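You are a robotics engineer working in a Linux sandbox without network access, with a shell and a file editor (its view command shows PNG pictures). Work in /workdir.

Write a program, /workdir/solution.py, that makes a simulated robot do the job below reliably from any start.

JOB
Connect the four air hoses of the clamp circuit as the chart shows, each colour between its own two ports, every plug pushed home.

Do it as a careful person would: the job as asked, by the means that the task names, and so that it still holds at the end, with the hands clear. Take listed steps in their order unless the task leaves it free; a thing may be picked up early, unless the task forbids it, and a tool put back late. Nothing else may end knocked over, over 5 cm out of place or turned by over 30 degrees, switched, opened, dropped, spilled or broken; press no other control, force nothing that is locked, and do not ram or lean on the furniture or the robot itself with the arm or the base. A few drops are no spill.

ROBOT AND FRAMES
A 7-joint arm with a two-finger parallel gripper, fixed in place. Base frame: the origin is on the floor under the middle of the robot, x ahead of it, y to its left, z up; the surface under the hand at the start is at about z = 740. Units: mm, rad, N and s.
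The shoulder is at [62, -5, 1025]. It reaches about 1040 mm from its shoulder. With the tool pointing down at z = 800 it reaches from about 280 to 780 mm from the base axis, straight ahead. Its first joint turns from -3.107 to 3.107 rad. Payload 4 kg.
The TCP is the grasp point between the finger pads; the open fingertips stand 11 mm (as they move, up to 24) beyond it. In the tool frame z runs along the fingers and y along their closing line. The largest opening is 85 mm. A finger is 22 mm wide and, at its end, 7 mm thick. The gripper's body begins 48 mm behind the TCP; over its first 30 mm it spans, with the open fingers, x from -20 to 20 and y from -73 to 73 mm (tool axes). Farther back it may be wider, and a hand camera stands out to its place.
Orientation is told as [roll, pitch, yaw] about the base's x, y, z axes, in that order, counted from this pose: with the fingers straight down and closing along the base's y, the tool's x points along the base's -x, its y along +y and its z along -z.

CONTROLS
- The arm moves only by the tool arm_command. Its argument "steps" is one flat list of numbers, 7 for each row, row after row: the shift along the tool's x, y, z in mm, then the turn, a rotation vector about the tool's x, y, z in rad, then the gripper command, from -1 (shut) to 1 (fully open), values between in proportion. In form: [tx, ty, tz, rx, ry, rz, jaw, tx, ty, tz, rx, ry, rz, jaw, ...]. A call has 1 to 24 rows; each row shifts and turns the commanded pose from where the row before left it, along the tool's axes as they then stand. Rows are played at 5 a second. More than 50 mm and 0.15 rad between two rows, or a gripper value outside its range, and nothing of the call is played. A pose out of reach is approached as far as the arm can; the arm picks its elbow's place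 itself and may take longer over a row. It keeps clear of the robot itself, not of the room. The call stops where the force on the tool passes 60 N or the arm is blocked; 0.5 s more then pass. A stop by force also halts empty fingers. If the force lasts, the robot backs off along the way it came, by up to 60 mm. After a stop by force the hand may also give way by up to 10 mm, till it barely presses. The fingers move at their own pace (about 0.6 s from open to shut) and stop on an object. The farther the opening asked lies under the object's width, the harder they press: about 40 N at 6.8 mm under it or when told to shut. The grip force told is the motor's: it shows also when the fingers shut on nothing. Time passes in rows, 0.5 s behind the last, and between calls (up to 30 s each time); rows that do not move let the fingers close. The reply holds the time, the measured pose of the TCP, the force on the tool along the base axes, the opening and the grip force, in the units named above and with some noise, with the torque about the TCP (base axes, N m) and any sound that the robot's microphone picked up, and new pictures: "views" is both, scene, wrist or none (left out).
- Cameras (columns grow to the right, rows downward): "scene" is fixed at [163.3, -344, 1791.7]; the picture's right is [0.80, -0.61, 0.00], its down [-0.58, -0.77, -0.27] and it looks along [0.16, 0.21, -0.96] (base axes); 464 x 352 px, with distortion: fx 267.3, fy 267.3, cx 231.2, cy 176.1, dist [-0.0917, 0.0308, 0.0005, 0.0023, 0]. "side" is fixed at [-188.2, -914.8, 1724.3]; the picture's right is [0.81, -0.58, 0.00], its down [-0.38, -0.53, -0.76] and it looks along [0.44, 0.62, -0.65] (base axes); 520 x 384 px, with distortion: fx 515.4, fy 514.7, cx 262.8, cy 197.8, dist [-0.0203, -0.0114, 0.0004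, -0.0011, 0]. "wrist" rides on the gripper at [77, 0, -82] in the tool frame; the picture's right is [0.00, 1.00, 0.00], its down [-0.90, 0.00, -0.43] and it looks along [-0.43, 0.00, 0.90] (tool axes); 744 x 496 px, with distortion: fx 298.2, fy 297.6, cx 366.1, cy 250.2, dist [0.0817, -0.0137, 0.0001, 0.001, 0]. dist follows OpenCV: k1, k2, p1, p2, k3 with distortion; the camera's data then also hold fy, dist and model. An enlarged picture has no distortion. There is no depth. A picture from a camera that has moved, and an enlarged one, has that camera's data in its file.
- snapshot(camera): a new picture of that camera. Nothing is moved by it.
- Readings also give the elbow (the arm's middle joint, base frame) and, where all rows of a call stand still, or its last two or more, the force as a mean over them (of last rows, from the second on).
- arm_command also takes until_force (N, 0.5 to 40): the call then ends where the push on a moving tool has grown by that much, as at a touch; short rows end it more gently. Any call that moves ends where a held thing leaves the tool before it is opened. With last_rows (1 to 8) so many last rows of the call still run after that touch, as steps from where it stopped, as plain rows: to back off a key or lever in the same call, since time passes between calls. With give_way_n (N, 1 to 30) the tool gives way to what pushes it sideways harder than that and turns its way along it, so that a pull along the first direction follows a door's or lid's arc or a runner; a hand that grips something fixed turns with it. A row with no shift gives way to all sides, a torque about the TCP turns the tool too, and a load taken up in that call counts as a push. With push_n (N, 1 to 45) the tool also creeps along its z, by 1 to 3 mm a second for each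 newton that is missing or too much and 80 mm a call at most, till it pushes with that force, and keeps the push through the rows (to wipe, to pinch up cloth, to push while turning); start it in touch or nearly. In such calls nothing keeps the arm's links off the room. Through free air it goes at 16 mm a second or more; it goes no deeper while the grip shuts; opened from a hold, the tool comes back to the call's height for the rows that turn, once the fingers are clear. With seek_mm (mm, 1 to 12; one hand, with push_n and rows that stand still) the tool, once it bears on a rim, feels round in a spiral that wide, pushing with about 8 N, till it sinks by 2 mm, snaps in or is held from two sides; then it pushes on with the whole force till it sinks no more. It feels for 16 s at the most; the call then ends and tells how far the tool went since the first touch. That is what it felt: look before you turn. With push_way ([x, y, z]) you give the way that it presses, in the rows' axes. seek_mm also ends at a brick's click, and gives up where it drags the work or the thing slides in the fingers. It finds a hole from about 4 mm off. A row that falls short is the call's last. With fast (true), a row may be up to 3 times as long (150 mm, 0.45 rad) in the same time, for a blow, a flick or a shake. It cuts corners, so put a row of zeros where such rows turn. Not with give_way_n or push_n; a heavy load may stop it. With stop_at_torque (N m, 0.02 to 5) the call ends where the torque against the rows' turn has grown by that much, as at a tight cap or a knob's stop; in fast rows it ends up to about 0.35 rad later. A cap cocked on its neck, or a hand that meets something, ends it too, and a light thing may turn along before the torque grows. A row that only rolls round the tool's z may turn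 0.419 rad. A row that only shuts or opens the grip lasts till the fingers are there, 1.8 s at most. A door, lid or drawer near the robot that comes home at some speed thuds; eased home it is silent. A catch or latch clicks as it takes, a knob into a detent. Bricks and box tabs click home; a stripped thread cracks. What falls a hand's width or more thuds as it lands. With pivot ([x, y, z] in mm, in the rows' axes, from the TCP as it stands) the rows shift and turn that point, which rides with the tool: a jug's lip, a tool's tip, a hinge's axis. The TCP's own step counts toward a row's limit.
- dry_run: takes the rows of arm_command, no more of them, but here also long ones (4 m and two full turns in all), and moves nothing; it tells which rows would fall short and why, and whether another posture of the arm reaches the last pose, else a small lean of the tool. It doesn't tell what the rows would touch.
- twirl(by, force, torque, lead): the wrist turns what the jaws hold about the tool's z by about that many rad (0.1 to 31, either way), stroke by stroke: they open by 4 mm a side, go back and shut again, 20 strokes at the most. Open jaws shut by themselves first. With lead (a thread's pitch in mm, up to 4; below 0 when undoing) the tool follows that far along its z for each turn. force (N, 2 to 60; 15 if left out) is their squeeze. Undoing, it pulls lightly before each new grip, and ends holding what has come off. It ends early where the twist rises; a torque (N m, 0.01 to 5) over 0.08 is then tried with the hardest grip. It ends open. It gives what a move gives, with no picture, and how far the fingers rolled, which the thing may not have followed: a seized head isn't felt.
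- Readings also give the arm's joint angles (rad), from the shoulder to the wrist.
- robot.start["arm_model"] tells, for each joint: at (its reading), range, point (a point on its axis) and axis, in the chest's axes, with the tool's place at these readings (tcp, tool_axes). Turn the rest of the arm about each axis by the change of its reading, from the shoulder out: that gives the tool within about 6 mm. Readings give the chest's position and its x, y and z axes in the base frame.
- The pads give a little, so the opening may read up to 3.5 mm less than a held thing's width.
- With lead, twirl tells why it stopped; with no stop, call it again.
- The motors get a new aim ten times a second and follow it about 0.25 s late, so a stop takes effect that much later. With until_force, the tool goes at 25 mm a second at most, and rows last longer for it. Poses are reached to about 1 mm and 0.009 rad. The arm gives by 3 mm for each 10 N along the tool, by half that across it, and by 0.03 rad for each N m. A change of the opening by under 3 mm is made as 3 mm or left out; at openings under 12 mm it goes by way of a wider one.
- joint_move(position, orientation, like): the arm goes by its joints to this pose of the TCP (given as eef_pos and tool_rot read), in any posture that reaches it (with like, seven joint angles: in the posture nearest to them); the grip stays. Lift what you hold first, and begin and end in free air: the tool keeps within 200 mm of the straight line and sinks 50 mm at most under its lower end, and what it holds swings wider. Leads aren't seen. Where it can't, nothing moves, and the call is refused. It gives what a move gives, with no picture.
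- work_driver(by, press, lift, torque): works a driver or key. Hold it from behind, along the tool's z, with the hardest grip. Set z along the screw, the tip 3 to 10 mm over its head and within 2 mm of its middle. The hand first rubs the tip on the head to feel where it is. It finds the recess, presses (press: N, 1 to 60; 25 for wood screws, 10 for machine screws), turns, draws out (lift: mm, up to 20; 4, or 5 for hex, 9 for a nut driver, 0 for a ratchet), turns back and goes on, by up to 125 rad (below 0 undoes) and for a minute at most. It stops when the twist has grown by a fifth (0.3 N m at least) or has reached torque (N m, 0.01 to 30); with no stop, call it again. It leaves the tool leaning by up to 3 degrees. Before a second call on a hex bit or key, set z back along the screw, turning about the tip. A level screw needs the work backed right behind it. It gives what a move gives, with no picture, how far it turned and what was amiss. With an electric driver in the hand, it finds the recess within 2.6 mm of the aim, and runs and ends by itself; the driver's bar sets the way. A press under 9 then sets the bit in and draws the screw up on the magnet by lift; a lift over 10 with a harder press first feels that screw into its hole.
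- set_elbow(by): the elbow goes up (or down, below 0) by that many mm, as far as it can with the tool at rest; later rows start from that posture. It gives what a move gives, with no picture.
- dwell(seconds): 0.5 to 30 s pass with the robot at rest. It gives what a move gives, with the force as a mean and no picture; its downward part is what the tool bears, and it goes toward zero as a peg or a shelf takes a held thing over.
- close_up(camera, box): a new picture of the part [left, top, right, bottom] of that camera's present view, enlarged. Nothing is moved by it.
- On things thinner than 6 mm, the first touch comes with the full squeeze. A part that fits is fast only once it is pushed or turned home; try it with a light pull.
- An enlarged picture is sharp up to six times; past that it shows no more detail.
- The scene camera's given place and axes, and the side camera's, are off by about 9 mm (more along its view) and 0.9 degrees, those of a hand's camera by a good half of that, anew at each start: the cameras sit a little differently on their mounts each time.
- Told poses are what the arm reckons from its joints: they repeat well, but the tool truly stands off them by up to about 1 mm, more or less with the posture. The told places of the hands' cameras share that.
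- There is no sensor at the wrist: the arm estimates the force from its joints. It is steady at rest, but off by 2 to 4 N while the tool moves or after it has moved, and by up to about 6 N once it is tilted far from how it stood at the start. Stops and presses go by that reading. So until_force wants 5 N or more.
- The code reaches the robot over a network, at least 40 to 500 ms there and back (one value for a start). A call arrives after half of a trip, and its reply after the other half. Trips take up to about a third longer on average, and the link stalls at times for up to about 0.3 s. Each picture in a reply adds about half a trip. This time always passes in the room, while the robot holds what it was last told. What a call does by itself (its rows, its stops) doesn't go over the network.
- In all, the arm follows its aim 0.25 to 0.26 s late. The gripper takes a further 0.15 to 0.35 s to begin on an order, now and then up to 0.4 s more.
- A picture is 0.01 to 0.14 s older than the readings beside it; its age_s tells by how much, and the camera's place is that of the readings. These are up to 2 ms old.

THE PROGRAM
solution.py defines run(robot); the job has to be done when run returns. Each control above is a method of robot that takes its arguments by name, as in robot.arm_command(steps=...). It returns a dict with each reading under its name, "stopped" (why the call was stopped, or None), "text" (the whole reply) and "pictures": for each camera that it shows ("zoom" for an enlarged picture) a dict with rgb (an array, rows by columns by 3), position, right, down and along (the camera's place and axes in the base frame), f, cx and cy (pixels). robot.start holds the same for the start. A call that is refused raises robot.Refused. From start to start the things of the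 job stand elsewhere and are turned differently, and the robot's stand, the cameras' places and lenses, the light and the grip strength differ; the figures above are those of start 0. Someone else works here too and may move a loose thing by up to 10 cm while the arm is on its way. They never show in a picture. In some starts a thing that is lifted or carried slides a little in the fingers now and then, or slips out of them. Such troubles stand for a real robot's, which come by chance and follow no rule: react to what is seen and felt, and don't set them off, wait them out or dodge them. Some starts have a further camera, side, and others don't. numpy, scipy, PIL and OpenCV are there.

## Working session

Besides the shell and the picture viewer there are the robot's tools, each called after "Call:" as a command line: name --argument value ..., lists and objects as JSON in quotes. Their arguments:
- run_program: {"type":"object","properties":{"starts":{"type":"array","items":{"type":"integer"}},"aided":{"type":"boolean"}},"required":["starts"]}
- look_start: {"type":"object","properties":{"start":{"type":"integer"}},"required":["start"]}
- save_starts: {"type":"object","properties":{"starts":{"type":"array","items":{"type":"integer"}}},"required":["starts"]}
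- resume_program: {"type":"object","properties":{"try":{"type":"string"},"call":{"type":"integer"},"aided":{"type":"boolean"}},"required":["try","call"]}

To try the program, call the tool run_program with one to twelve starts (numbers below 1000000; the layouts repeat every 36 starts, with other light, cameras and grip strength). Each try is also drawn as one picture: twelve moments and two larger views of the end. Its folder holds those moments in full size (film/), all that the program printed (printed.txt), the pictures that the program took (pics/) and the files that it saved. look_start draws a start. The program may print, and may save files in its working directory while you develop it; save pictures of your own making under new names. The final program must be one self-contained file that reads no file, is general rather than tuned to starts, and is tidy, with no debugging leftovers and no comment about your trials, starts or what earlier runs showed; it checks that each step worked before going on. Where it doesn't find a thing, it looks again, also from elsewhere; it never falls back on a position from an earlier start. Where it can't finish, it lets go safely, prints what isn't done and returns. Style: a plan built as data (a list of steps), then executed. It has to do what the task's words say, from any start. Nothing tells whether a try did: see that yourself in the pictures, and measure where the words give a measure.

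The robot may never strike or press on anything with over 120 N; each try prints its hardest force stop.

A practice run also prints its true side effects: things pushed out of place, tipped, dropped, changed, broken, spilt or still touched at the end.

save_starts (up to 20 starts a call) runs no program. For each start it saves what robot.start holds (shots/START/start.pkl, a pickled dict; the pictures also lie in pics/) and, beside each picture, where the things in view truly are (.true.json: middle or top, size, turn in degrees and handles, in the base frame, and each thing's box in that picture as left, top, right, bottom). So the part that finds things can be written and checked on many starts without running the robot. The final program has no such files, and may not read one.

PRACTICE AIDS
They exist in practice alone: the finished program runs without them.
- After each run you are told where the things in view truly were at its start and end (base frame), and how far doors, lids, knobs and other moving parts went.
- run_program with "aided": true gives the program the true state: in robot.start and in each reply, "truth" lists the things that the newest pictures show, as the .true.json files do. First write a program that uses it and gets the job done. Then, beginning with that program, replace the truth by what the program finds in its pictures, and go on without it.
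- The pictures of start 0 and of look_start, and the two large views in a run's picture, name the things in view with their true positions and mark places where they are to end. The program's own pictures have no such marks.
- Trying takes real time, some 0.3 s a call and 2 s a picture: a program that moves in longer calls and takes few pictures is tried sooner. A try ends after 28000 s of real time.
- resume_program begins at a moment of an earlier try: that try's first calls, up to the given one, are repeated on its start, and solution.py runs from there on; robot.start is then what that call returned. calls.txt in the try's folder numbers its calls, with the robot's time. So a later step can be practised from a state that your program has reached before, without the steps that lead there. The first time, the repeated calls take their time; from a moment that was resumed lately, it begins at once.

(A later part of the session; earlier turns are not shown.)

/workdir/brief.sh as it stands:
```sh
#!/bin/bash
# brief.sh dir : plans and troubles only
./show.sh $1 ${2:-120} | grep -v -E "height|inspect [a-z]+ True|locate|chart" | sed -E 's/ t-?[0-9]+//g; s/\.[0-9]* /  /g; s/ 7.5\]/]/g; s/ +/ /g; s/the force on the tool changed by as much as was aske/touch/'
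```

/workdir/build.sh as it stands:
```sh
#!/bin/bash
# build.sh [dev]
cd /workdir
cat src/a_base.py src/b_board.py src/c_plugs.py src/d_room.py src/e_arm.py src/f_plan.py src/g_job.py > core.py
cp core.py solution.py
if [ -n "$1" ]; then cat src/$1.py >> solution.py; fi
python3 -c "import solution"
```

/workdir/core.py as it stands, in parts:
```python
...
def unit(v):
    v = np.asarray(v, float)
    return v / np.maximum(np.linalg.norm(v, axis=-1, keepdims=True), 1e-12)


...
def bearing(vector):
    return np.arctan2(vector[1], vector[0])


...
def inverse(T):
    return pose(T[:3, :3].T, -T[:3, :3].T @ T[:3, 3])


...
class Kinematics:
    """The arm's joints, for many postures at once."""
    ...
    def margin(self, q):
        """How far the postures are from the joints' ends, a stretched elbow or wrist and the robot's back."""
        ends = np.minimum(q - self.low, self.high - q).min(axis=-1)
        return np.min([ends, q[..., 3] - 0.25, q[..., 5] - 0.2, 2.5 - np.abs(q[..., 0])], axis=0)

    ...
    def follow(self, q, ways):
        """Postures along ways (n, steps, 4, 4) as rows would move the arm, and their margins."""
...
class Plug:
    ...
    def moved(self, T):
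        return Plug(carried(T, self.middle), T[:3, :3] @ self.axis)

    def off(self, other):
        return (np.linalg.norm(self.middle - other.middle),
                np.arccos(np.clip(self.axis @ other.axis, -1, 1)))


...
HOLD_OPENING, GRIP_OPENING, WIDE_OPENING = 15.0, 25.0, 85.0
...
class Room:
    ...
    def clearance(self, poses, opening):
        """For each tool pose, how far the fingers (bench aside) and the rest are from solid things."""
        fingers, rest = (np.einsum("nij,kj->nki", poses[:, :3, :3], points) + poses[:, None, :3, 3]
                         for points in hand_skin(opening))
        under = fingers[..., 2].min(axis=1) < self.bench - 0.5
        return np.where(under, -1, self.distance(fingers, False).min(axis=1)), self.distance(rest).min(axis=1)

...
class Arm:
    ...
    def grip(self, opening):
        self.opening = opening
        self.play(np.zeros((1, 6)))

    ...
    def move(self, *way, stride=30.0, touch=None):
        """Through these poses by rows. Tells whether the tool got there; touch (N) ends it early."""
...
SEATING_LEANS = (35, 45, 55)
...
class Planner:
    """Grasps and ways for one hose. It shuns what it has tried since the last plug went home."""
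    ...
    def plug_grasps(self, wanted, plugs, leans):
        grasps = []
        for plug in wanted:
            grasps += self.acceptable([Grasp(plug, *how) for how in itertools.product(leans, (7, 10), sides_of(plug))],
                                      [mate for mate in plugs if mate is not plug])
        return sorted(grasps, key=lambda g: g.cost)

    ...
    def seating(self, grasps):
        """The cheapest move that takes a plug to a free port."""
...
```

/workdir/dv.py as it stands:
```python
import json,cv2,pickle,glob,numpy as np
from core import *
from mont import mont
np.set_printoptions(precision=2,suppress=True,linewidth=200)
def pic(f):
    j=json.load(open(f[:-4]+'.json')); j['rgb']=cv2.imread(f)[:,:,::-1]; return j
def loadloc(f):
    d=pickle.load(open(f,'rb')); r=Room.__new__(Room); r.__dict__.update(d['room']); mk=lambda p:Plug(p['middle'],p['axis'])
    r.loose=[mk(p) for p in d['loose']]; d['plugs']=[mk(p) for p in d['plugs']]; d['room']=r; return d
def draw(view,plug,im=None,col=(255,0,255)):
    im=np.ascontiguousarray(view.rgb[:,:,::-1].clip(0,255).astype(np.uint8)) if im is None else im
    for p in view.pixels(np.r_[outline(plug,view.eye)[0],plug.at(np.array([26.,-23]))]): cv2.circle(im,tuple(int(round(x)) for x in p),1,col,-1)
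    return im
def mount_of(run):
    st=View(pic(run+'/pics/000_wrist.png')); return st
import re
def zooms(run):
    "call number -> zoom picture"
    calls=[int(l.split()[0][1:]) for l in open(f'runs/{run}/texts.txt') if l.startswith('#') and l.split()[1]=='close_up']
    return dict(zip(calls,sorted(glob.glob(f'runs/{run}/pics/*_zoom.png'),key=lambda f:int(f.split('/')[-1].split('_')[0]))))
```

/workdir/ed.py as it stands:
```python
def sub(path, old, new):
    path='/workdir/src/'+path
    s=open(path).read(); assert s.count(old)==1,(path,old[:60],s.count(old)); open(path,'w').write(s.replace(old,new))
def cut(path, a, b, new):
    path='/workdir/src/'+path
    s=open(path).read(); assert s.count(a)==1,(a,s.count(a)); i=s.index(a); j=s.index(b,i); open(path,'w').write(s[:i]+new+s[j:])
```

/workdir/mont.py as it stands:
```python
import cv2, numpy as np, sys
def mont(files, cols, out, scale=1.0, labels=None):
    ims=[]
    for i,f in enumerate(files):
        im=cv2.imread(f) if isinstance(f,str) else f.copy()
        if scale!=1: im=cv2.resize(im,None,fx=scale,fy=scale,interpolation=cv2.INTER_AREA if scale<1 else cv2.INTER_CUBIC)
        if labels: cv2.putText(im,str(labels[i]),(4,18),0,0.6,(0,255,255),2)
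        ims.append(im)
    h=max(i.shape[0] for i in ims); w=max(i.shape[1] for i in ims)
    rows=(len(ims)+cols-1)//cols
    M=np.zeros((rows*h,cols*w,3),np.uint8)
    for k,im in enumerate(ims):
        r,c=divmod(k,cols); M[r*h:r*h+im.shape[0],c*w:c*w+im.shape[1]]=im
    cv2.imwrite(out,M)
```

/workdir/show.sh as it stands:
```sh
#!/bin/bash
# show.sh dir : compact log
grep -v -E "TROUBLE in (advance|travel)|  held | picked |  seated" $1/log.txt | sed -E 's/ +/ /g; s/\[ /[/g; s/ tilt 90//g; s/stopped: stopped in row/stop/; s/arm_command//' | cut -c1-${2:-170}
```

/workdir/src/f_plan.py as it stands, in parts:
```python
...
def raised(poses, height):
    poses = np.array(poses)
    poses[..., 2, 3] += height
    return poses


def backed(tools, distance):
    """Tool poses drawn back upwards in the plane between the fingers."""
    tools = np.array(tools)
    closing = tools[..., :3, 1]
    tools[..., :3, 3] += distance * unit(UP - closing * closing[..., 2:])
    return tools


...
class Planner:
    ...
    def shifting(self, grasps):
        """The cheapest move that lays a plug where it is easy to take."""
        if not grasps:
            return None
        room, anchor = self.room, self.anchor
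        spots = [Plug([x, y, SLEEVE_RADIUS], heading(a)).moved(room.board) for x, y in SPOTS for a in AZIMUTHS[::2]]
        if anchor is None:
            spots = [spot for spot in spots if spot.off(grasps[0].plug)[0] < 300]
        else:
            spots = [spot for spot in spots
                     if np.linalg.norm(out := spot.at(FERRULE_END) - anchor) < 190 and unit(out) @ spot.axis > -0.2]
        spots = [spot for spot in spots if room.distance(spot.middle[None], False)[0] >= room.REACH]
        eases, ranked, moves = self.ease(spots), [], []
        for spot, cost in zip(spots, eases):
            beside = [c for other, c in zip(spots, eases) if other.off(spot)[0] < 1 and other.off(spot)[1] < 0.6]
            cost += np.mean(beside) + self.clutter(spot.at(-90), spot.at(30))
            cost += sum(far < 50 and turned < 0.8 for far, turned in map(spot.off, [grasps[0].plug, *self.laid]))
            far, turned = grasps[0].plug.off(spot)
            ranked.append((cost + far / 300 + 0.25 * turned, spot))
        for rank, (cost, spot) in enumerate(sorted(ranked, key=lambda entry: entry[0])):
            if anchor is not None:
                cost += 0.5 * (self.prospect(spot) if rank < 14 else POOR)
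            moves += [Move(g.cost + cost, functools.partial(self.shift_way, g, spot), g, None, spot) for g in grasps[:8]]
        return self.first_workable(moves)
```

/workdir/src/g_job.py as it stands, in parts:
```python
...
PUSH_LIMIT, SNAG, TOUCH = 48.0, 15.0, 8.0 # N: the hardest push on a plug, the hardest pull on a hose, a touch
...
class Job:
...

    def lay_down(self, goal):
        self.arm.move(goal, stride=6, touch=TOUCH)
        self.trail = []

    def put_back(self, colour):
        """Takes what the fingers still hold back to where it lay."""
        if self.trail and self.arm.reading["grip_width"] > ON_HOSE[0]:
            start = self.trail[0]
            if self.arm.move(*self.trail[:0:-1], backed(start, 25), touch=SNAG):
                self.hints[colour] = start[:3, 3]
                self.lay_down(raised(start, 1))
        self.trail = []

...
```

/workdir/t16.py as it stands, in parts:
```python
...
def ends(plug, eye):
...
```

```bash
cd /workdir && python3 -c "
import cv2
from mont import mont
P='runs/027_start4/pics/'
ims=[cv2.imread(P+f)[150:450,200:550] for f in ('117_wrist.png','125_wrist.png','132_wrist.png')]
mont(ims,3,'v/a.png',1.2)"
```

```text
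(no output)
```

View /workdir/v/a.png

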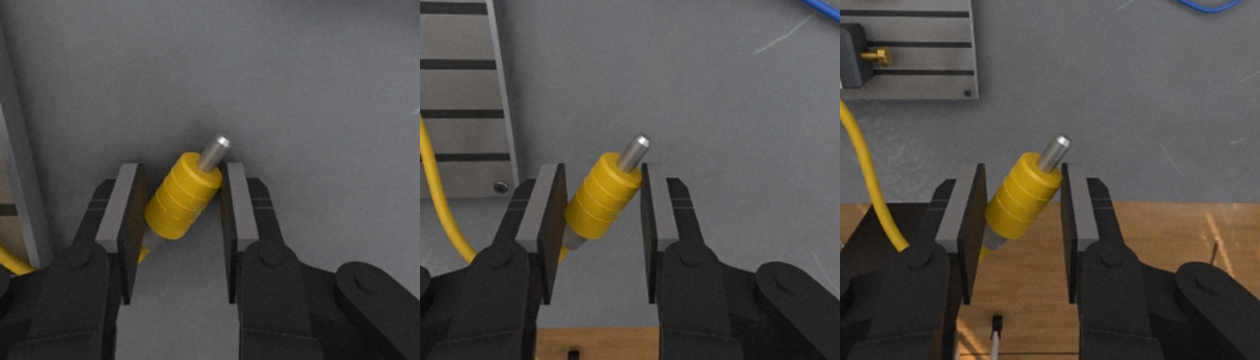

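```bash
cd /workdir && cat > e5.py <<'EOF'
from ed import *
f='g_job.py'
cut(f,'''    def lay_down(self, goal):''','''    def put_back(self''','''    def lay_down(self, goal):
        """Sets down what is held and opens as far as there is room, so that the hose cannot wedge it in the fingers."""
        arm = self.arm
        arm.move(goal, stride=6, touch=TOUCH)
        self.trail = []
        roomy = [opening for opening in (55, 45, 35) if np.min(self.room.clearance(raised(arm.tool, 3)[None], opening)) > 2]
        arm.grip(max(roomy, default=GRIP_OPENING))
        arm.move(backed(arm.tool, 30), stride=15, touch=TOUCH)

''')
sub('f_plan.py','''            far, turned = grasps[0].plug.off(spot)
''','''            if anchor is not None:                            # a bent hose turns the plug when it is let go
                cost += max(0, 0.4 - unit(spot.middle - anchor) @ spot.axis)
            far, turned = grasps[0].plug.off(spot)
''')
EOF
python3 e5.py && ./build.sh dev && echo ok
```

```text
ok
```

Call:
run_program --starts '[13,15,16,17,10,11]' --aided true

```text
start 13: the program ran to its end; ended at 1319 s after 649 calls; force stops 0; side effects: none; picture: runs/028_start13/film.png
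truly, at the start (base frame, mm): blue air hose middle [588.0, -306.0, 743.0]; blue hose plug middle [590.0, -199.0, 747.0], turned 71.0 degrees; blue hose plug middle [666.0, -234.0, 747.0], turned 62.0 degrees; red air hose middle [346.0, 362.0, 743.0]; red hose plug middle [325.0, 258.0, 747.0], turned 109.0 degrees; red hose plug middle [407.0, 275.0, 747.0], turned 102.0 degrees; yellow air hose middle [330.0, -399.0, 743.0]; yellow hose plug middle [324.0, -293.0, 747.0], turned 71.0 degrees; yellow hose plug middle [403.0, -321.0, 747.0], turned 58.0 degrees; green air hose middle [626.0, 394.0, 743.0]; green hose plug middle [554.0, 315.0, 747.0], turned 61.0 degrees; green hose plug middle [634.0, 288.0, 747.0], turned 91.0 degrees
truly, at the end (base frame, mm): blue air hose middle [370.0, 108.0, 817.0]; blue hose plug middle [400.0, 170.0, 810.0], turned -31.0 degrees; blue hose plug middle [388.0, 50.0, 810.0], turned 31.0 degrees; red air hose middle [414.0, 11.0, 826.0]; red hose plug middle [388.0, -60.0, 811.0], turned 76.0 degrees; red hose plug middle [452.0, 76.0, 810.0], turned 90.0 degrees; yellow air hose middle [420.0, -49.0, 829.0]; yellow hose plug middle [472.0, -50.0, 810.0], turned -164.0 degrees; yellow hose plug middle [388.0, -115.0, 810.0], turned -102.0 degrees; green air hose middle [465.0, -45.0, 824.0]; green hose plug middle [472.0, -145.0, 810.0], turned -164.0 degrees; green hose plug middle [452.0, 24.0, 810.0], turned 105.0 degrees
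yellow hose: it is not between the fingers as it should be
blue hose: it is not between the fingers as it should be
All four hoses are connected.

start 15: the program ran to its end; ended at 1746 s after 649 calls; force stops 0; side effects: none; picture: runs/028_start15/film.png
truly, at the start (base frame, mm): blue air hose middle [216.0, -811.0, 743.0]; blue hose plug middle [207.0, -705.0, 747.0], turned 77.0 degrees; blue hose plug middle [286.0, -731.0, 747.0], turned 69.0 degrees; red air hose middle [605.0, -122.0, 743.0]; red hose plug middle [511.0, -172.0, 747.0], turned 58.0 degrees; red hose plug middle [577.0, -225.0, 747.0], turned 52.0 degrees; yellow air hose middle [10.0, -552.0, 743.0]; yellow hose plug middle [87.0, -478.0, 747.0], turned -2.0 degrees; yellow hose plug middle [116.0, -557.0, 747.0], turned 7.0 degrees; green air hose middle [715.0, -233.0, 743.0]; green hose plug middle [617.0, -275.0, 747.0], turned 37.0 degrees; green hose plug middle [678.0, -333.0, 747.0], turned 66.0 degrees
truly, at the end (base frame, mm): blue air hose middle [464.0, -353.0, 854.0]; blue hose plug middle [381.0, -380.0, 810.0], turned 60.0 degrees; blue hose plug middle [474.0, -304.0, 810.0], turned 146.0 degrees; red air hose middle [340.0, -410.0, 846.0]; red hose plug middle [303.0, -458.0, 810.0], turned 119.0 degrees; red hose plug middle [444.0, -407.0, 810.0], turned 19.0 degrees; yellow air hose middle [298.0, -550.0, 831.0]; yellow hose plug middle [264.0, -497.0, 810.0], turned -149.0 degrees; yellow hose plug middle [369.0, -510.0, 810.0], turned -154.0 degrees; green air hose middle [336.0, -520.0, 834.0]; green hose plug middle [302.0, -578.0, 810.0], turned 105.0 degrees; green hose plug middle [407.0, -444.0, 811.0], turned -135.0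 degrees
All four hoses are connected.

start 16: the program ran to its end; ended at 1454 s after 639 calls; force stops 0; side effects: none; picture: runs/028_start16/film.png
truly, at the start (base frame, mm): blue air hose middle [570.0, -444.0, 743.0]; blue hose plug middle [482.0, -384.0, 747.0], turned 128.0 degrees; blue hose plug middle [553.0, -339.0, 747.0], turned 119.0 degrees; red air hose middle [280.0, 194.0, 743.0]; red hose plug middle [241.0, 94.0, 747.0], turned 99.0 degrees; red hose plug middle [325.0, 97.0, 747.0], turned 92.0 degrees; yellow air hose middle [271.0, -441.0, 743.0]; yellow hose plug middle [255.0, -335.0, 747.0], turned 76.0 degrees; yellow hose plug middle [336.0, -357.0, 747.0], turned 63.0 degrees; green air hose middle [557.0, 310.0, 743.0]; green hose plug middle [488.0, 229.0, 747.0], turned 63.0 degrees; green hose plug middle [568.0, 204.0, 747.0], turned 92.0 degrees
truly, at the end (base frame, mm): blue air hose middle [365.0, 41.0, 854.0]; blue hose plug middle [400.0, 70.0, 810.0], turned 76.0 degrees; blue hose plug middle [388.0, -50.0, 810.0], turned 60.0 degrees; red air hose middle [452.0, -113.0, 869.0]; red hose plug middle [452.0, -24.0, 810.0], turned 150.0 degrees; red hose plug middle [388.0, -160.0, 810.0], turned -90.0 degrees; yellow air hose middle [389.0, -168.0, 836.0]; yellow hose plug middle [472.0, -150.0, 810.0], turned -165.0 degrees; yellow hose plug middle [388.0, -215.0, 810.0], turned -135.0 degrees; green air hose middle [463.0, -146.0, 830.0]; green hose plug middle [472.0, -245.0, 811.0], turned -180.0 degrees; green hose plug middle [452.0, -76.0, 810.0], turned 105.0 degrees
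red hose: it is not between the fingers as it should be
red hose: the stem did not find the bore
All four hoses are connected.

start 17: the program ran to its end; ended at 1326 s after 515 calls; force stops 0; side effects: none; picture: runs/028_start17/film.png
truly, at the start (base frame, mm): blue air hose middle [628.0, -386.0, 743.0]; blue hose plug middle [546.0, -318.0, 747.0], turned 122.0 degrees; blue hose plug middle [621.0, -280.0, 747.0], turned 114.0 degrees; red air hose middle [315.0, 364.0, 743.0]; red hose plug middle [317.0, 257.0, 747.0], turned 121.0 degrees; red hose plug middle [394.0, 291.0, 747.0], turned 115.0 degrees; yellow air hose middle [457.0, -420.0, 743.0]; yellow hose plug middle [376.0, -351.0, 747.0], turned 117.0 degrees; yellow hose plug middle [451.0, -313.0, 747.0], turned 105.0 degrees; green air hose middle [548.0, 408.0, 743.0]; green hose plug middle [546.0, 302.0, 747.0], turned 103.0 degrees; green hose plug middle [624.0, 334.0, 747.0], turned 132.0 degrees
truly, at the end (base frame, mm): blue air hose middle [426.0, 108.0, 819.0]; blue hose plug middle [450.0, 170.0, 810.0], turned 61.0 degrees; blue hose plug middle [438.0, 50.0, 810.0], turned 104.0 degrees; red air hose middle [484.0, -11.0, 855.0]; red hose plug middle [501.0, 76.0, 811.0], turned 105.0 degrees; red hose plug middle [438.0, -60.0, 810.0], turned 76.0 degrees; yellow air hose middle [473.0, -100.0, 815.0]; yellow hose plug middle [438.0, -115.0, 810.0], turned -149.0 degrees; yellow hose plug middle [522.0, -50.0, 810.0], turned 33.0 degrees; green air hose middle [491.0, -57.0, 822.0]; green hose plug middle [522.0, -145.0, 810.0], turned -164.0 degrees; green hose plug middle [502.0, 24.0, 810.0], turned 120.0 degrees
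All four hoses are connected.

start 10: the program ran to its end; ended at 2391 s after 858 calls; force stops 0; side effects: none; picture: runs/028_start10/film.png
truly, at the start (base frame, mm): blue air hose middle [640.0, -342.0, 743.0]; blue hose plug middle [571.0, -260.0, 747.0], turned 112.0 degrees; blue hose plug middle [652.0, -236.0, 747.0], turned 103.0 degrees; red air hose middle [391.0, 397.0, 743.0]; red hose plug middle [307.0, 330.0, 747.0], turned 68.0 degrees; red hose plug middle [381.0, 290.0, 747.0], turned 62.0 degrees; yellow air hose middle [415.0, -366.0, 743.0]; yellow hose plug middle [354.0, -278.0, 747.0], turned 103.0 degrees; yellow hose plug middle [436.0, -261.0, 747.0], turned 90.0 degrees; green air hose middle [516.0, 421.0, 743.0]; green hose plug middle [479.0, 321.0, 747.0], turned 83.0 degrees; green hose plug middle [563.0, 326.0, 747.0], turned 113.0 degrees
truly, at the end (base frame, mm): blue air hose middle [464.0, 112.0, 820.0]; blue hose plug middle [450.0, 170.0, 810.0], turned -1.0 degrees; blue hose plug middle [438.0, 50.0, 810.0], turned 59.0 degrees; red air hose middle [463.0, -18.0, 839.0]; red hose plug middle [438.0, -60.0, 810.0], turned 118.0 degrees; red hose plug middle [502.0, 76.0, 810.0], turned 147.0 degrees; yellow air hose middle [502.0, -133.0, 848.0]; yellow hose plug middle [438.0, -115.0, 810.0], turned -75.0 degrees; yellow hose plug middle [522.0, -50.0, 810.0], turned 28.0 degrees; green air hose middle [516.0, -55.0, 822.0]; green hose plug middle [522.0, -145.0, 810.0], turned -104.0 degrees; green hose plug middle [502.0, 24.0, 810.0], turned 29.0 degrees
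red hose: it caught on something
red hose: it caught on something
All four hoses are connected.

start 11: the program ran to its end; ended at 1389 s after 534 calls; force stops 0; side effects: none; picture: runs/028_start11/film.png
truly, at the start (base frame, mm): blue air hose middle [600.0, -509.0, 743.0]; blue hose plug middle [613.0, -403.0, 747.0], turned 65.0 degrees; blue hose plug middle [686.0, -445.0, 747.0], turned 56.0 degrees; red air hose middle [400.0, 227.0, 743.0]; red hose plug middle [366.0, 126.0, 747.0], turned 102.0 degrees; red hose plug middle [450.0, 133.0, 747.0], turned 95.0 degrees; yellow air hose middle [353.0, -457.0, 743.0]; yellow hose plug middle [297.0, -366.0, 747.0], turned 99.0 degrees; yellow hose plug middle [380.0, -354.0, 747.0], turned 87.0 degrees; green air hose middle [582.0, 216.0, 743.0]; green hose plug middle [512.0, 135.0, 747.0], turned 63.0 degrees; green hose plug middle [593.0, 110.0, 747.0], turned 92.0 degrees
truly, at the end (base frame, mm): blue air hose middle [419.0, -41.0, 818.0]; blue hose plug middle [450.0, 20.0, 810.0], turned -42.0 degrees; blue hose plug middle [438.0, -100.0, 810.0], turned 15.0 degrees; red air hose middle [461.0, -130.0, 825.0]; red hose plug middle [438.0, -210.0, 810.0], turned 120.0 degrees; red hose plug middle [502.0, -74.0, 810.0], turned 89.0 degrees; yellow air hose middle [486.0, -224.0, 824.0]; yellow hose plug middle [438.0, -265.0, 810.0], turned -88.0 degrees; yellow hose plug middle [522.0, -200.0, 810.0], turned 15.0 degrees; green air hose middle [539.0, -221.0, 840.0]; green hose plug middle [522.0, -295.0, 810.0], turned -119.0 degrees; green hose plug middle [502.0, -126.0, 810.0], turned -91.0 degrees
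green hose: it is not between the fingers as it should be
green hose: it caught on something
All four hoses are connected.
```

```bash
cd /workdir; for s in 13 16 10; do echo == $s; ./brief.sh runs/028_start$s 125 | tail -n +2; done
```

```text
== 13
 plan OUT az 75 from [14 -373 ] h70 lean 35 cost 0 spot [-112 -299 ] h-130
 #37 {'until_force': 15.0} stop 2: the held thing left the tool; the commanded pose is [] [398.7, -333.9, 833.3] F [-1.4, 2.
 #37 TROUBLE in carry it is not between the fingers as it should be
 plan OUT az 75 from [19 -359 ] h70 lean 35 cost 0 spot [-112 -299 ] h-130
#78 182s press True depth 11 peak 26
 plan PUSH az -30 from [-114 -289 9.1] h-162 lean 35 cost 0 spot None
#114 255s press True depth 12 peak 18
 plan AIR az 150 from [201 -250 ] h66 lean 35 cost 0 spot [99 271 ] h60
 #142 {'until_force': 15.0} stop 2: the held thing left the tool; the commanded pose is [] [584.9, -209.9, 830.6] F [0.7, -0
 #142 TROUBLE in carry it is not between the fingers as it should be
 plan AIR az 150 from [205 -237 ] h67 lean 35 cost 0 spot [99 271 ] h60
#186 447s press True depth 12 peak 30
 plan P az -105 from [93 270 ] h94 lean 45 cost 0 spot None
#226 528s press True depth 13 peak 26
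 plan SHIFT from [166 266 ] h-109 lean 90 cost 0 spot [185 255 ] h-30
 plan PULL az -165 from [185 253 ] h-29 lean 35 cost 0 spot [196 -329 ] h-50
#299 727s press True depth 12 peak 22
 plan B az 60 from [192 -335 ] h-81 lean 35 cost 0 spot None
#339 813s press True depth 12 peak 34
 plan IN az 75 from [-63 208 ] h-78 lean 35 cost 0 spot [-112 -244 ] h-130
#391 934s press False depth 11 peak 54
#407 950s press False depth 10 peak 53
#407 950s PUSH_AGAIN False
#408 952s HOLDS_FAST False
#410 958s SWEEP None
#429 978s press False depth 11 peak 56
#445 994s press False depth 12 peak 52
#445 994s PUSH_AGAIN False
#446 996s HOLDS_FAST False
#448 1002s SWEEP None
#464 1019s press False depth 10 peak 52
#481 1036s press False depth 10 peak 53
#485 1044s SWEEP None
#504 1065s press False depth 13 peak 54
#514 1074s press False depth -1 peak 20
#521 1080s press False depth -0 peak 21
#524 1088s SWEEP None
#538 1103s press False depth 8 peak 52
#547 1111s press False depth 0 peak 16
#554 1117s press False depth -0 peak 17
#557 1125s SWEEP None
#570 1138s press True depth 11 peak 28
 plan A az 45 from [-119 -228 ] h-174 lean 45 cost 0 spot None
#607 1224s press True depth 12 peak 27
calls 649 cpu 64
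== 16
 plan OUT az 45 from [-52 -308 ] h75 lean 45 cost 0 spot [-112 -299 ] h-130
#54 130s press True depth 12 peak 19
 plan PUSH az -75 from [-102 -292 8.8] h-149 lean 45 cost 0 spot None
#90 205s press True depth 12 peak 22
 plan SHIFT from [165 -290 ] h123 lean 90 cost 0 spot [185 -330 ] h30
 plan AIR az -105 from [82 -329 ] h59 lean 35 cost 0 spot [-18 292 ] h100
#166 408s press True depth 13 peak 29
 plan P az -30 from [-41 286 ] h128 lean 45 cost 0 spot None
#203 486s press True depth 13 peak 22
 plan PULL az -180 from [100 280 ] h-108 lean 45 cost 0 spot [171 -346 ] h-60
#250 623s press True depth 11 peak 19
 plan B az 60 from [166 -353 ] h-91 lean 35 cost 0 spot None
#288 707s press True depth 13 peak 27
 plan IN az -90 from [-146 145 ] h-89 lean 35 cost 0 spot [-87 41 ] h120
 #316 {'until_force': 15.0} stop 2: the held thing left the tool; the commanded pose is ['heard: thud'] [241.3, 107.0, 835.7
 #316 TROUBLE in carry it is not between the fingers as it should be
 plan IN az -90 from [-147 140 ] h-85 lean 35 cost 2 spot [-112 24 ] h130
#346 858s press False depth -0 peak 11
#368 882s press False depth 12 peak 49
#369 882s HIDDEN
#372 890s SWEEP None
#390 910s press False depth 10 peak 48
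#391 910s HIDDEN
#394 912s HIDDEN
#399 918s press False depth 0 peak 19
#407 926s press False depth -0 peak 11
#410 933s SWEEP None
#428 953s press False depth 9 peak 52
#429 953s HIDDEN
#432 956s HIDDEN
#436 960s press False depth -0 peak 14
#439 962s HIDDEN
#444 968s press False depth -0 peak 11
#447 976s SWEEP None
#453 982s press False depth -0 peak 10
#460 988s press False depth -0 peak 12
 #461 TROUBLE in insert the stem did not find the bore
 #461 TROUBLE in seat the stem did not find the bore
 plan IN az -90 from [-127 170 ] h-42 lean 35 cost 3 spot [-87 41 ] h120
479 REFUSED joint_move it found no way there; nothing moved
#496 1124s HIDDEN
#505 1135s press True depth 12 peak 21
 plan SHIFT from [-96 -31 66.9] h-106 stub 83 lean 70 cost 1 spot [-105 -240 ] h150
 plan SHIFT from [-94 -229 ] h-160 lean 90 cost 0 spot [-105 -240 ] h150
 plan A az 15 from [-104 -235 ] h155 lean 45 cost 2 spot None
#590 1361s press True depth 12 peak 20
599 REFUSED joint_move it found no way there; nothing moved
629 REFUSED joint_move it found no way there; nothing moved
calls 639 cpu 88
== 10
 plan OUT az 105 from [-84 -329 ] h102 lean 45 cost 0 spot [-0 -339 ] h-90
#57 144s press True depth 12 peak 30
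 plan PUSH az -60 from [25 -321 ] h-114 lean 55 cost 2 spot None
#95 227s press True depth 13 peak 24
 #100 {'until_force': 8.0} stop 2: touch [] [544.9, -92.0, 882.4] F [-1.2, 1.
#100 235s RISE HELD [545 -91 882.4] [-1 1 -8.2]
 plan SHIFT from [133 -311 ] h107 lean 90 cost 0 spot [115 -330 ] h30
 plan AIR az 180 from [115 -329 ] h28 lean 35 cost 0 spot [72 284 ] h70
#173 452s press True depth 12 peak 20
 plan SHIFT from [81 229 8.5] h111 stub 67 lean 90 cost 0 spot [-105 255 ] h150
 plan SHIFT from [-110 237 ] h168 lean 90 cost 0 spot [115 235 ] h-0
 plan P az -120 from [116 243 9.9] h-24 lean 55 cost 1 spot None
#262 694s press True depth 13 peak 24
 plan PULL az -105 from [40 273 ] h-87 lean 55 cost 0 spot [171 -43 ] h60
#314 838s press True depth 12 peak 27
 plan SHIFT from [173 -55 ] h18 lean 90 cost 0 spot [185 -330 ] h30
 plan B az 30 from [177 -322 ] h-21 lean 35 cost 0 spot None
#375 1008s press True depth 13 peak 21
 plan IN az 120 from [-129 281 ] h-118 lean 55 cost 1 spot [175 -110 ] h-0
#423 1140s press True depth 13 peak 25
 plan SHIFT from [159 -120 ] h50 lean 90 cost 0 spot [-105 -240 ] h150
 plan SHIFT from [-135 -258 34 ] h-84 stub 65 lean 70 cost 1 spot [-105 -60 ] h90
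 plan SHIFT from [-104 -135 32.1] h87 stub 60 lean 90 cost 0 spot [-105 -60 ] h90
 plan SHIFT from [-23 -87 72.8] h113 stub 86 lean 70 cost 1 spot [-105 -240 ] h150
 #522 {'until_force': 15.0} stop 3: touch [] [419.4, -26.6, 907.9] F [0.7, -0
 #522 TROUBLE in carry it caught on something
 plan SHIFT from [-76 -71 21.4] h13 stub 62 lean 90 cost 0 spot [-105 30 ] h90
 plan SHIFT from [-99 -0 7.6] h52 stub 40 lean 110 cost 1 spot [-105 -150 ] h-90
 plan SHIFT from [-90 -77 18.7] h13 stub 69 lean 110 cost 1 spot [-105 -240 ] h-120
 plan SHIFT from [-94 -209 2 ] h-74 stub 47 lean 110 cost 1 spot [-105 -240 ] h-120
 plan SHIFT from [-77 -240 ] h-55 lean 110 cost 0 spot [-105 -150 ] h-90
 plan SHIFT from [-103 -149 ] h-77 lean 110 cost 0 spot [-105 -60 ] h90
 plan SHIFT from [-27 -76 83.1] h115 stub 130 lean 70 cost 1 spot [-105 -240 ] h150
 #704 {'until_force': 15.0} stop 2: touch [] [416.2, -16.9, 912.7] F [2.6, -3
 #704 TROUBLE in carry it caught on something
 plan SHIFT from [-74 -105 ] h7 lean 90 cost 1 spot [-105 -60 ] h90
 plan SHIFT from [-122 -116 ] h-38 lean 110 cost 0 spot [-105 -150 ] h-90
 plan SHIFT from [-103 -148 ] h-58 lean 110 cost 0 spot [-105 -240 ] h-120
 plan SHIFT from [-106 -231 ] h-84 lean 90 cost 0 spot [-105 -240 ] h150
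 plan A az 60 from [-106 -235 11.5] h-175 lean 35 cost 0 spot None
#842 2360s press True depth 13 peak 23
calls 858 cpu 269
```

```bash
cd /workdir && for s in 15 17 11; do echo == $s; ./brief.sh runs/028_start$s 125 | tail -n +2; done
```

```text
== 15
 plan OUT az 75 from [-138 -278 ] h65 lean 35 cost 0 spot [-15 -339 ] h-95
#54 147s press True depth 13 peak 22
 plan PUSH az 120 from [-8 -327 9.2] h-64 lean 35 cost 0 spot None
#94 235s press True depth 13 peak 26
 plan SHIFT from [181 -316 ] h117 lean 110 cost 0 spot [5 -330 ] h30
 plan AIR az -165 from [13 -302 ] h35 lean 45 cost 0 spot [-3 294 ] h95
#171 472s press True depth 13 peak 21
 plan P az 150 from [-16 292 ] h118 lean 45 cost 0 spot None
#208 558s press True depth 13 peak 20
 plan PULL az 150 from [93 243 ] h-87 lean 55 cost 1 spot [207 -318 ] h-45
#251 697s press False depth -0 peak 16
#259 706s press False depth -0 peak 16
#262 712s SWEEP None
#270 721s press False depth -0 peak 17
#280 732s press False depth -0 peak 15
#300 757s press True depth 12 peak 42
 plan SHIFT from [207 -312 ] h-75 lean 45 cost 0 spot [60 -375 ] h-90
 plan B az 180 from [59 -376 10.6] h-104 lean 35 cost 0 spot None
#364 939s press True depth 12 peak 23
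 plan IN az 165 from [-54 240 ] h-83 lean 45 cost 0 spot [-100 -253 ] h-125
#413 1083s press True depth 12 peak 21
 plan SHIFT from [-102 -256 8.9] h-163 lean 90 cost 0 spot [-105 -240 ] h-90
 plan SHIFT from [-105 -240 ] h-137 lean 90 cost 0 spot [-105 -240 ] h-90
 plan SHIFT from [-102 -241 ] h-128 lean 110 cost 0 spot [-105 -150 ] h-90
 plan SHIFT from [-101 -151 ] h-155 lean 90 cost 0 spot [-105 -150 ] h-90
 #514 {'until_force': 8.0} stop 3: touch [] [202.3, -411.9, 786.5] F [2.1, 0.
 plan SHIFT from [-108 -162 ] h-146 lean 90 cost 0 spot [-105 -240 ] h-90
 plan SHIFT from [-67 -201 19.3] h149 stub 57 lean 90 cost 1 spot [-105 -15 ] h60
 plan A az 90 from [-158 -38 ] h173 lean 45 cost 1 spot None
#599 1625s press True depth 12 peak 23
calls 649 cpu 156
== 17
 plan OUT az 30 from [-61 -401 ] h116 lean 55 cost 1 spot [-112 -299 ] h-130
#54 142s press True depth 12 peak 24
 plan SHIFT from [-105 -297 ] h-98 lean 110 cost 0 spot [-50 -330 ] h-120
 plan PUSH az -45 from [-51 -331 10.9] h-112 lean 35 cost 0 spot None
#115 286s press True depth 12 peak 29
 plan SHIFT from [183 -331 ] h117 lean 90 cost 0 spot [185 -330 ] h30
 plan AIR az -120 from [110 -328 ] h30 lean 35 cost 0 spot [11 295 ] h90
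#188 489s press True depth 13 peak 26
 plan P az -30 from [1 289 ] h122 lean 35 cost 0 spot None
#226 577s press True depth 13 peak 25
 plan PULL az -165 from [108 252 ] h-67 lean 35 cost 0 spot [196 -329 ] h-50
#273 719s press True depth 13 peak 22
 plan B az 75 from [190 -339 ] h-79 lean 35 cost 0 spot None
#311 809s press True depth 13 peak 25
 plan IN az 75 from [-44 242 ] h-65 lean 35 cost 0 spot [-112 -244 ] h-130
#360 935s press True depth 13 peak 26
 plan SHIFT from [-93 -246 ] h-159 lean 70 cost 0 spot [-105 -240 ] h150
 plan SHIFT from [-103 -236 ] h-175 lean 90 cost 0 spot [-105 -240 ] h-120
 plan SHIFT from [-70 -207 29.9] h-134 stub 47 lean 90 cost 0 spot [-105 -240 ] h150
 plan A az 15 from [-87 -250 10.1] h164 lean 35 cost 1 spot None
#473 1241s press True depth 12 peak 25
calls 515 cpu 102
== 11
 plan OUT az 90 from [-140 -267 ] h98 lean 45 cost 1 spot [-112 -299 ] h-130
#52 129s press True depth 12 peak 23
 plan PUSH az -75 from [-84 -294 9.2] h-153 lean 35 cost 0 spot None
#89 206s press True depth 12 peak 23
 plan SHIFT from [174 -304 ] h59 lean 90 cost 0 spot [115 -375 ] h-0
 plan AIR az 135 from [114 -373 ] h-3 lean 35 cost 0 spot [71 284 ] h70
#165 430s press True depth 13 peak 24
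 plan P az -120 from [69 276 9.7] h98 lean 35 cost 1 spot None
#203 511s press True depth 13 peak 21
 plan PULL az 165 from [73 234 ] h-102 lean 35 cost 0 spot [171 -346 ] h-60
 #229 {'until_force': 15.0} stop 2: the held thing left the tool; the commanded pose is [] [514.1, 144.3, 832.0] F [1.9, -0.
 #229 TROUBLE in carry it is not between the fingers as it should be
 plan PULL az -120 from [71 224 ] h-103 lean 45 cost 0 spot [171 -43 ] h60
#268 677s press True depth 13 peak 21
 plan SHIFT from [166 -55 9 ] h11 lean 70 cost 0 spot [185 -330 ] h-0
 #292 {'until_force': 15.0} stop 10: the force on the tool changed by as much as was ask [] [572.1, -396.1, 884.5] F [-0.9, 
 #292 TROUBLE in carry it caught on something
 plan SHIFT from [170 -60 ] h57 lean 70 cost 0 spot [115 -375 ] h-30
 #318 {'until_force': 8.0} stop 4: the held thing left the tool; the commanded pose is [] [547.9, -472.7, 773.7] F [0.2, 0.7
 plan SHIFT from [113 -302 ] h-51 lean 90 cost 0 spot [115 -375 ] h-120
 plan B az -135 from [117 -311 10.2] h-80 lean 45 cost 0 spot None
#377 1000s press True depth 12 peak 22
 plan IN az 120 from [-72 227 ] h-86 lean 35 cost 0 spot [-112 -244 ] h-130
#429 1139s press True depth 12 peak 32
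 plan SHIFT from [-128 -242 ] h-169 lean 90 cost 0 spot [-105 -240 ] h-120
 plan A az 45 from [-104 -242 11.2] h-137 lean 35 cost 0 spot None
#488 1289s press True depth 13 peak 23
calls 534 cpu 119
```

```bash
cd /workdir && cat > t41.py <<'EOF'
from dv import *
import time,sys
np.set_printoptions(precision=0)
C={'yellow':('OUT','PUSH'),'blue':('AIR','P'),'green':('B','PULL'),'red':('A','IN')}
def BP(room,p):
    q=p.moved(inverse(room.board)); return f"{q.middle} h{np.degrees(bearing(q.axis)):.0f}"
for run in sys.argv[1:]:
    s=int(run.split('start')[1]); st=pickle.load(open(f'shots/{s%36}/start.pkl','rb')); J=Kinematics(st)
    for f in sorted(glob.glob(f'runs/{run}/loc???.pkl')):
        d=loadloc(f); n=int(f[-7:-4]); room=d['room']; c=d['colour']; pl=Planner(room,J,c,C[c]); pl.rounds=1
        if not d['plugs'] or pl.anchor is None or not pl.free_ports: continue
        t=time.time(); plugs=d['plugs']
        g=pl.plug_grasps(plugs,plugs,SEATING_LEANS); m=pl.seating(g)
        pl.rounds=9; g2=pl.plug_grasps(plugs,plugs,SEATING_LEANS)
        w='%s az %.0f c %.1f'%(m.port,np.degrees(bearing(room.board[:3,:3].T@-m.way[-1,:3,2])),m.cost) if m else '-'
        print(run[9:],n,c[0],BP(room,plugs[0]),'grasps',len(g),'best %.1f'%g2[0].cost if g2 else '',w,flush=True)
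EOF
python3 -c "
from dv import *
J=Kinematics(pickle.load(open('shots/0/start.pkl','rb'))); print(J.low,J.high)"
(python3 t41.py 028_start10 028_start11 028_start16 026_start3 > a.txt 2>&1 &  python3 t41.py 028_start15 028_start17 026_start4 026_start7 026_start5 > b.txt 2>&1; wait); cat a.txt b.txt | tee before.txt | grep -e ' -$' | tr -s ' '
```

```text
[-3.05 -2.2  -3.05  0.03 -3.05 -2.04 -3.05] [3.05 2.2  3.05 2.53 3.05 2.04 3.05]
10 187 b [ 62. 294. 8.] h105 grasps 0 -
10 212 b [-110. 237. 8.] h168 grasps 9 best 0.3 -
10 328 g [173. -55. 8.] h18 grasps 0 -
10 437 r [ 160. -121. 8.] h50 grasps 0 -
10 462 r [ -89. -229. 8.] h39 grasps 0 best 2.5 -
10 488 r [ -62. -148. 10.] h-63 grasps 0 -
10 514 r [ -55. -135. 11.] h-98 grasps 0 -
10 535 r [ -64. -123. 8.] h-109 grasps 0 -
10 559 r [-69. 25. 8.] h39 grasps 0 -
10 583 r [ -65. -136. 8.] h-98 grasps 0 -
10 607 r [ -66. -246. 9.] h-50 grasps 0 -
10 630 r [ -78. -241. 8.] h-55 grasps 0 -
10 653 r [-104. -149. 8.] h-77 grasps 1 best 1.0 -
10 696 r [-92. -66. 8.] h63 grasps 0 best 2.8 -
10 717 r [ -75. -105. 8.] h7 grasps 0 -
10 742 r [-123. -116. 8.] h-38 grasps 0 -
10 765 r [-103. -148. 8.] h-58 grasps 0 -
10 788 r [-106. -232. 8.] h-84 grasps 0 -
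11 282 g [167. -56. 9.] h11 grasps 0 -
11 305 g [170. -60. 8.] h57 grasps 0 -
11 330 g [ 113. -303. 8.] h-51 grasps 3 best 1.6 -
11 354 g [ 118. -311. 10.] h-80 grasps 38 best 0.1 -
11 440 r [-128. -243. 8.] h-169 grasps 8 best 0.2 -
16 516 r [-106. -10. 8.] h87 grasps 0 best 3.9 -
16 540 r [ -95. -230. 8.] h-160 grasps 0 best 2.7 -
3 355 r [-115. -230. 8.] h-168 grasps 4 best 0.8 -
15 314 g [ 207. -312. 8.] h-75 grasps 10 best 0.5 -
15 425 r [-103. -256. 9.] h-163 grasps 12 best 0.6 -
15 451 r [-105. -240. 8.] h-137 grasps 0 -
15 476 r [-102. -241. 8.] h-128 grasps 5 best 0.9 -
15 500 r [-102. -151. 8.] h-155 grasps 0 -
15 525 r [-108. -162. 8.] h-146 grasps 0 -
15 549 r [-103. -239. 8.] h-106 grasps 10 best 0.4 -
17 66 y [-105. -298. 8.] h-98 grasps 0 -
17 372 r [ -93. -247. 8.] h-159 grasps 2 best 1.9 -
17 398 r [-104. -236. 8.] h-175 grasps 0 best 2.0 -
4 72 y [ 10. -323. 8.] h-119 grasps 5 best 0.8 -
4 105 y [ 30. -84. 21.] h106 grasps 0 -
4 128 y [-68. -97. 8.] h113 grasps 0 -
4 400 g [ 30. -327. 8.] h-139 grasps 3 best 1.4 -
4 423 g [ 60. -371. 8.] h-119 grasps 15 best 0.3 -
4 447 g [ -41. -326. 8.] h-154 grasps 6 best 0.9 -
7 151 b [ 93. 272. 8.] h93 grasps 0 -
7 322 g [ 216. -313. 8.] h-68 grasps 7 best 0.7 -
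7 428 r [-105. -235. 8.] h-98 grasps 0 -
5 156 b [ 62. 283. 8.] h103 grasps 0 -
```

```bash
cd /workdir && python3 -c "
from dv import *
z=zooms('028_start13'); k=[n for n in z if 366<n<572]; print(k)
z2=zooms('028_start16'); k2=[n for n in z2 if 335<n<400]; print(k2)
k=k[:5]+k[-3:]; k2=k2[:4]
mont([z[n] for n in k]+[z2[n] for n in k2],4,'v/a.png',0.42,k+k2)"
```

```text
[373, 375, 392, 393, 411, 413, 430, 431, 449, 451, 465, 468, 482, 487, 505, 508, 517, 526, 539, 542, 550, 559]
[340, 342, 349, 369, 374, 391, 394]
```

View /workdir/v/a.png

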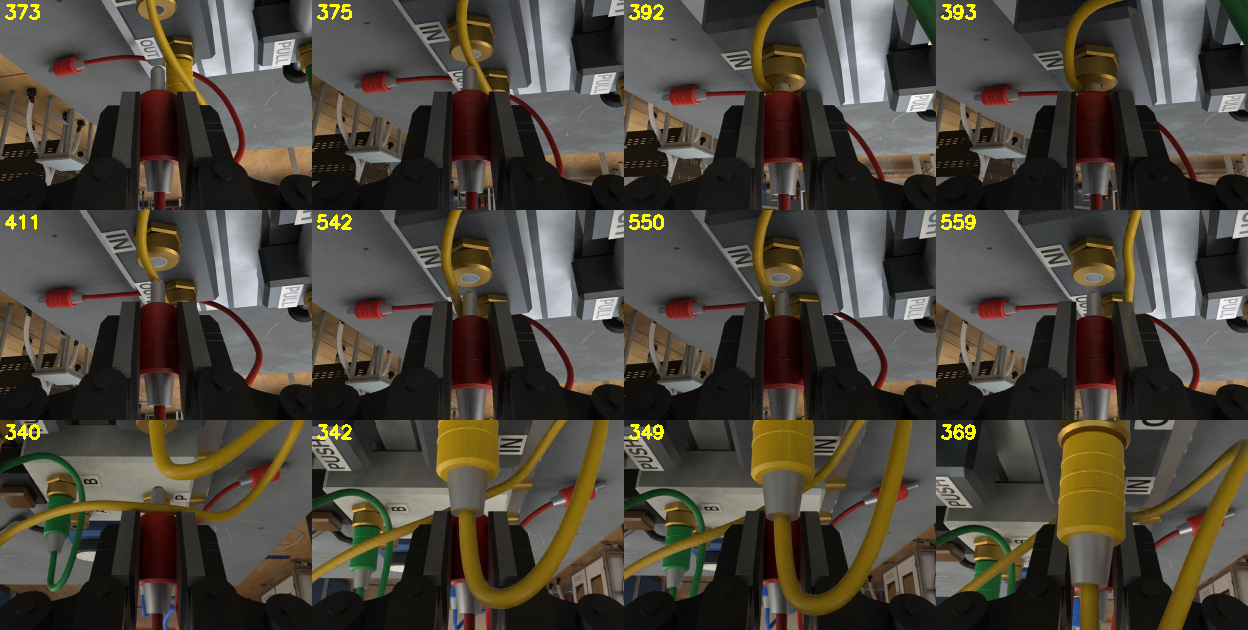

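```bash
cd /workdir && cat > t42.py <<'EOF'
from dv import *
import time,sys,collections
np.set_printoptions(precision=0)
C={'yellow':('OUT','PUSH'),'blue':('AIR','P'),'green':('B','PULL'),'red':('A','IN')}
for run,n in [('028_start10',212),('028_start11',354),('028_start11',440),('026_start3',355),('028_start15',314),('028_start15',425),('028_start15',549),('026_start4',423),('026_start7',322),('026_start4',72)]:
    s=int(run.split('start')[1]); st=pickle.load(open(f'shots/{s%36}/start.pkl','rb')); J=Kinematics(st)
    d=loadloc(f'runs/{run}/loc{n:03d}.pkl'); room=d['room']; c=d['colour']; pl=Planner(room,J,c,C[c]); pl.rounds=1
    plugs=d['plugs']; g=pl.plug_grasps(plugs,plugs,SEATING_LEANS)
    pl.first_workable=lambda m:m
    moves=pl.seating(g); why=collections.defaultdict(set)
    ways=np.array([m.way() for m in moves]); trails,margins=J.follow(np.array([m.grasp.q for m in moves]),ways)
    for m,w,t,mg in zip(moves,ways,trails,margins):
        az=int(round(np.degrees(bearing(room.board[:3,:3].T@-w[-1,:3,2]))))
        if mg>0.08: why['clear'].add(az); continue
        bad=np.nonzero(J.margin(t)<=0.08)[0]
        if not len(bad): why['jerk'].add(az); continue
        q=t[bad[0]]; ends=np.r_[np.minimum(q-J.low,J.high-q),q[3]-.25,q[5]-.2]
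        why['j%d@%d'%(ends.argmin()+1,bad[0]//5)].add(az)
    print(run[9:],n,c,'q7 %.1f..%.1f'%(min(x.q[6] for x in g),max(x.q[6] for x in g)),len(moves),{k:(min(v),max(v),len(v)) for k,v in why.items()})
EOF
python3 t42.py
```

```text
10 212 blue q7 2.0..2.8 120 {'j4@3': (-165, 180, 4), 'j9@3': (-165, 180, 4), 'j7@3': (-150, -75, 6), 'j7@2': (-120, 15, 10), 'j4@4': (150, 165, 2), 'j9@5': (150, 150, 1), 'j4@5': (150, 150, 1), 'j4@2': (-165, 180, 4), 'j9@2': (-135, -120, 2)}
11 354 green q7 -2.2..0.2 157 {'j8@2': (-15, 90, 8), 'j9@3': (60, 165, 5), 'j6@2': (-15, -15, 1), 'j7@3': (60, 90, 3), 'j4@3': (150, 165, 2), 'j7@2': (45, 60, 2)}
11 440 red q7 -2.9..-2.0 116 {'j7@2': (-15, 120, 10), 'j7@3': (120, 135, 2), 'j9@3': (135, 135, 1), 'j6@3': (-15, 45, 5), 'j9@2': (90, 105, 2), 'j6@2': (30, 45, 2)}
3 355 red q7 -2.9..-1.9 56 {'j7@2': (-15, 60, 6), 'j4@2': (60, 105, 3), 'j6@3': (-15, 60, 6), 'j6@2': (45, 60, 2)}
15 314 green q7 -1.9..-0.9 90 {'j8@1': (-15, 90, 8)}
15 425 red q7 -2.8..-2.0 184 {'j7@2': (-15, 135, 11), 'j6@3': (-15, 0, 2), 'j8@3': (15, 15, 1), 'j6@2': (0, 60, 4), 'j8@2': (15, 45, 2), 'j7@3': (90, 135, 4), 'j9@2': (90, 105, 2), 'j9@3': (135, 135, 1)}
15 549 red q7 -2.8..-1.4 155 {'j7@2': (30, 135, 8), 'j7@3': (45, 120, 6), 'j9@3': (105, 135, 3), 'j8@2': (-15, 105, 4), 'j6@2': (-15, 120, 10), 'j8@3': (0, 0, 1), 'j9@2': (30, 105, 5)}
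4 423 green q7 -2.1..-1.6 192 {'j7@2': (15, 135, 7), 'j7@3': (30, 180, 9), 'j8@2': (-15, 90, 8), 'j9@3': (165, 180, 2), 'j9@4': (180, 180, 1), 'j9@2': (45, 60, 2)}
7 322 green q7 -2.5..-0.0 54 {'j6@2': (-15, 90, 8), 'j9@3': (75, 90, 2), 'j7@3': (75, 90, 2)}
4 72 yellow q7 -2.4..-1.6 35 {'j8@3': (-75, -75, 1), 'j8@2': (-60, 75, 6), 'j6@3': (-75, -75, 1), 'j6@2': (-60, 45, 3)}
```

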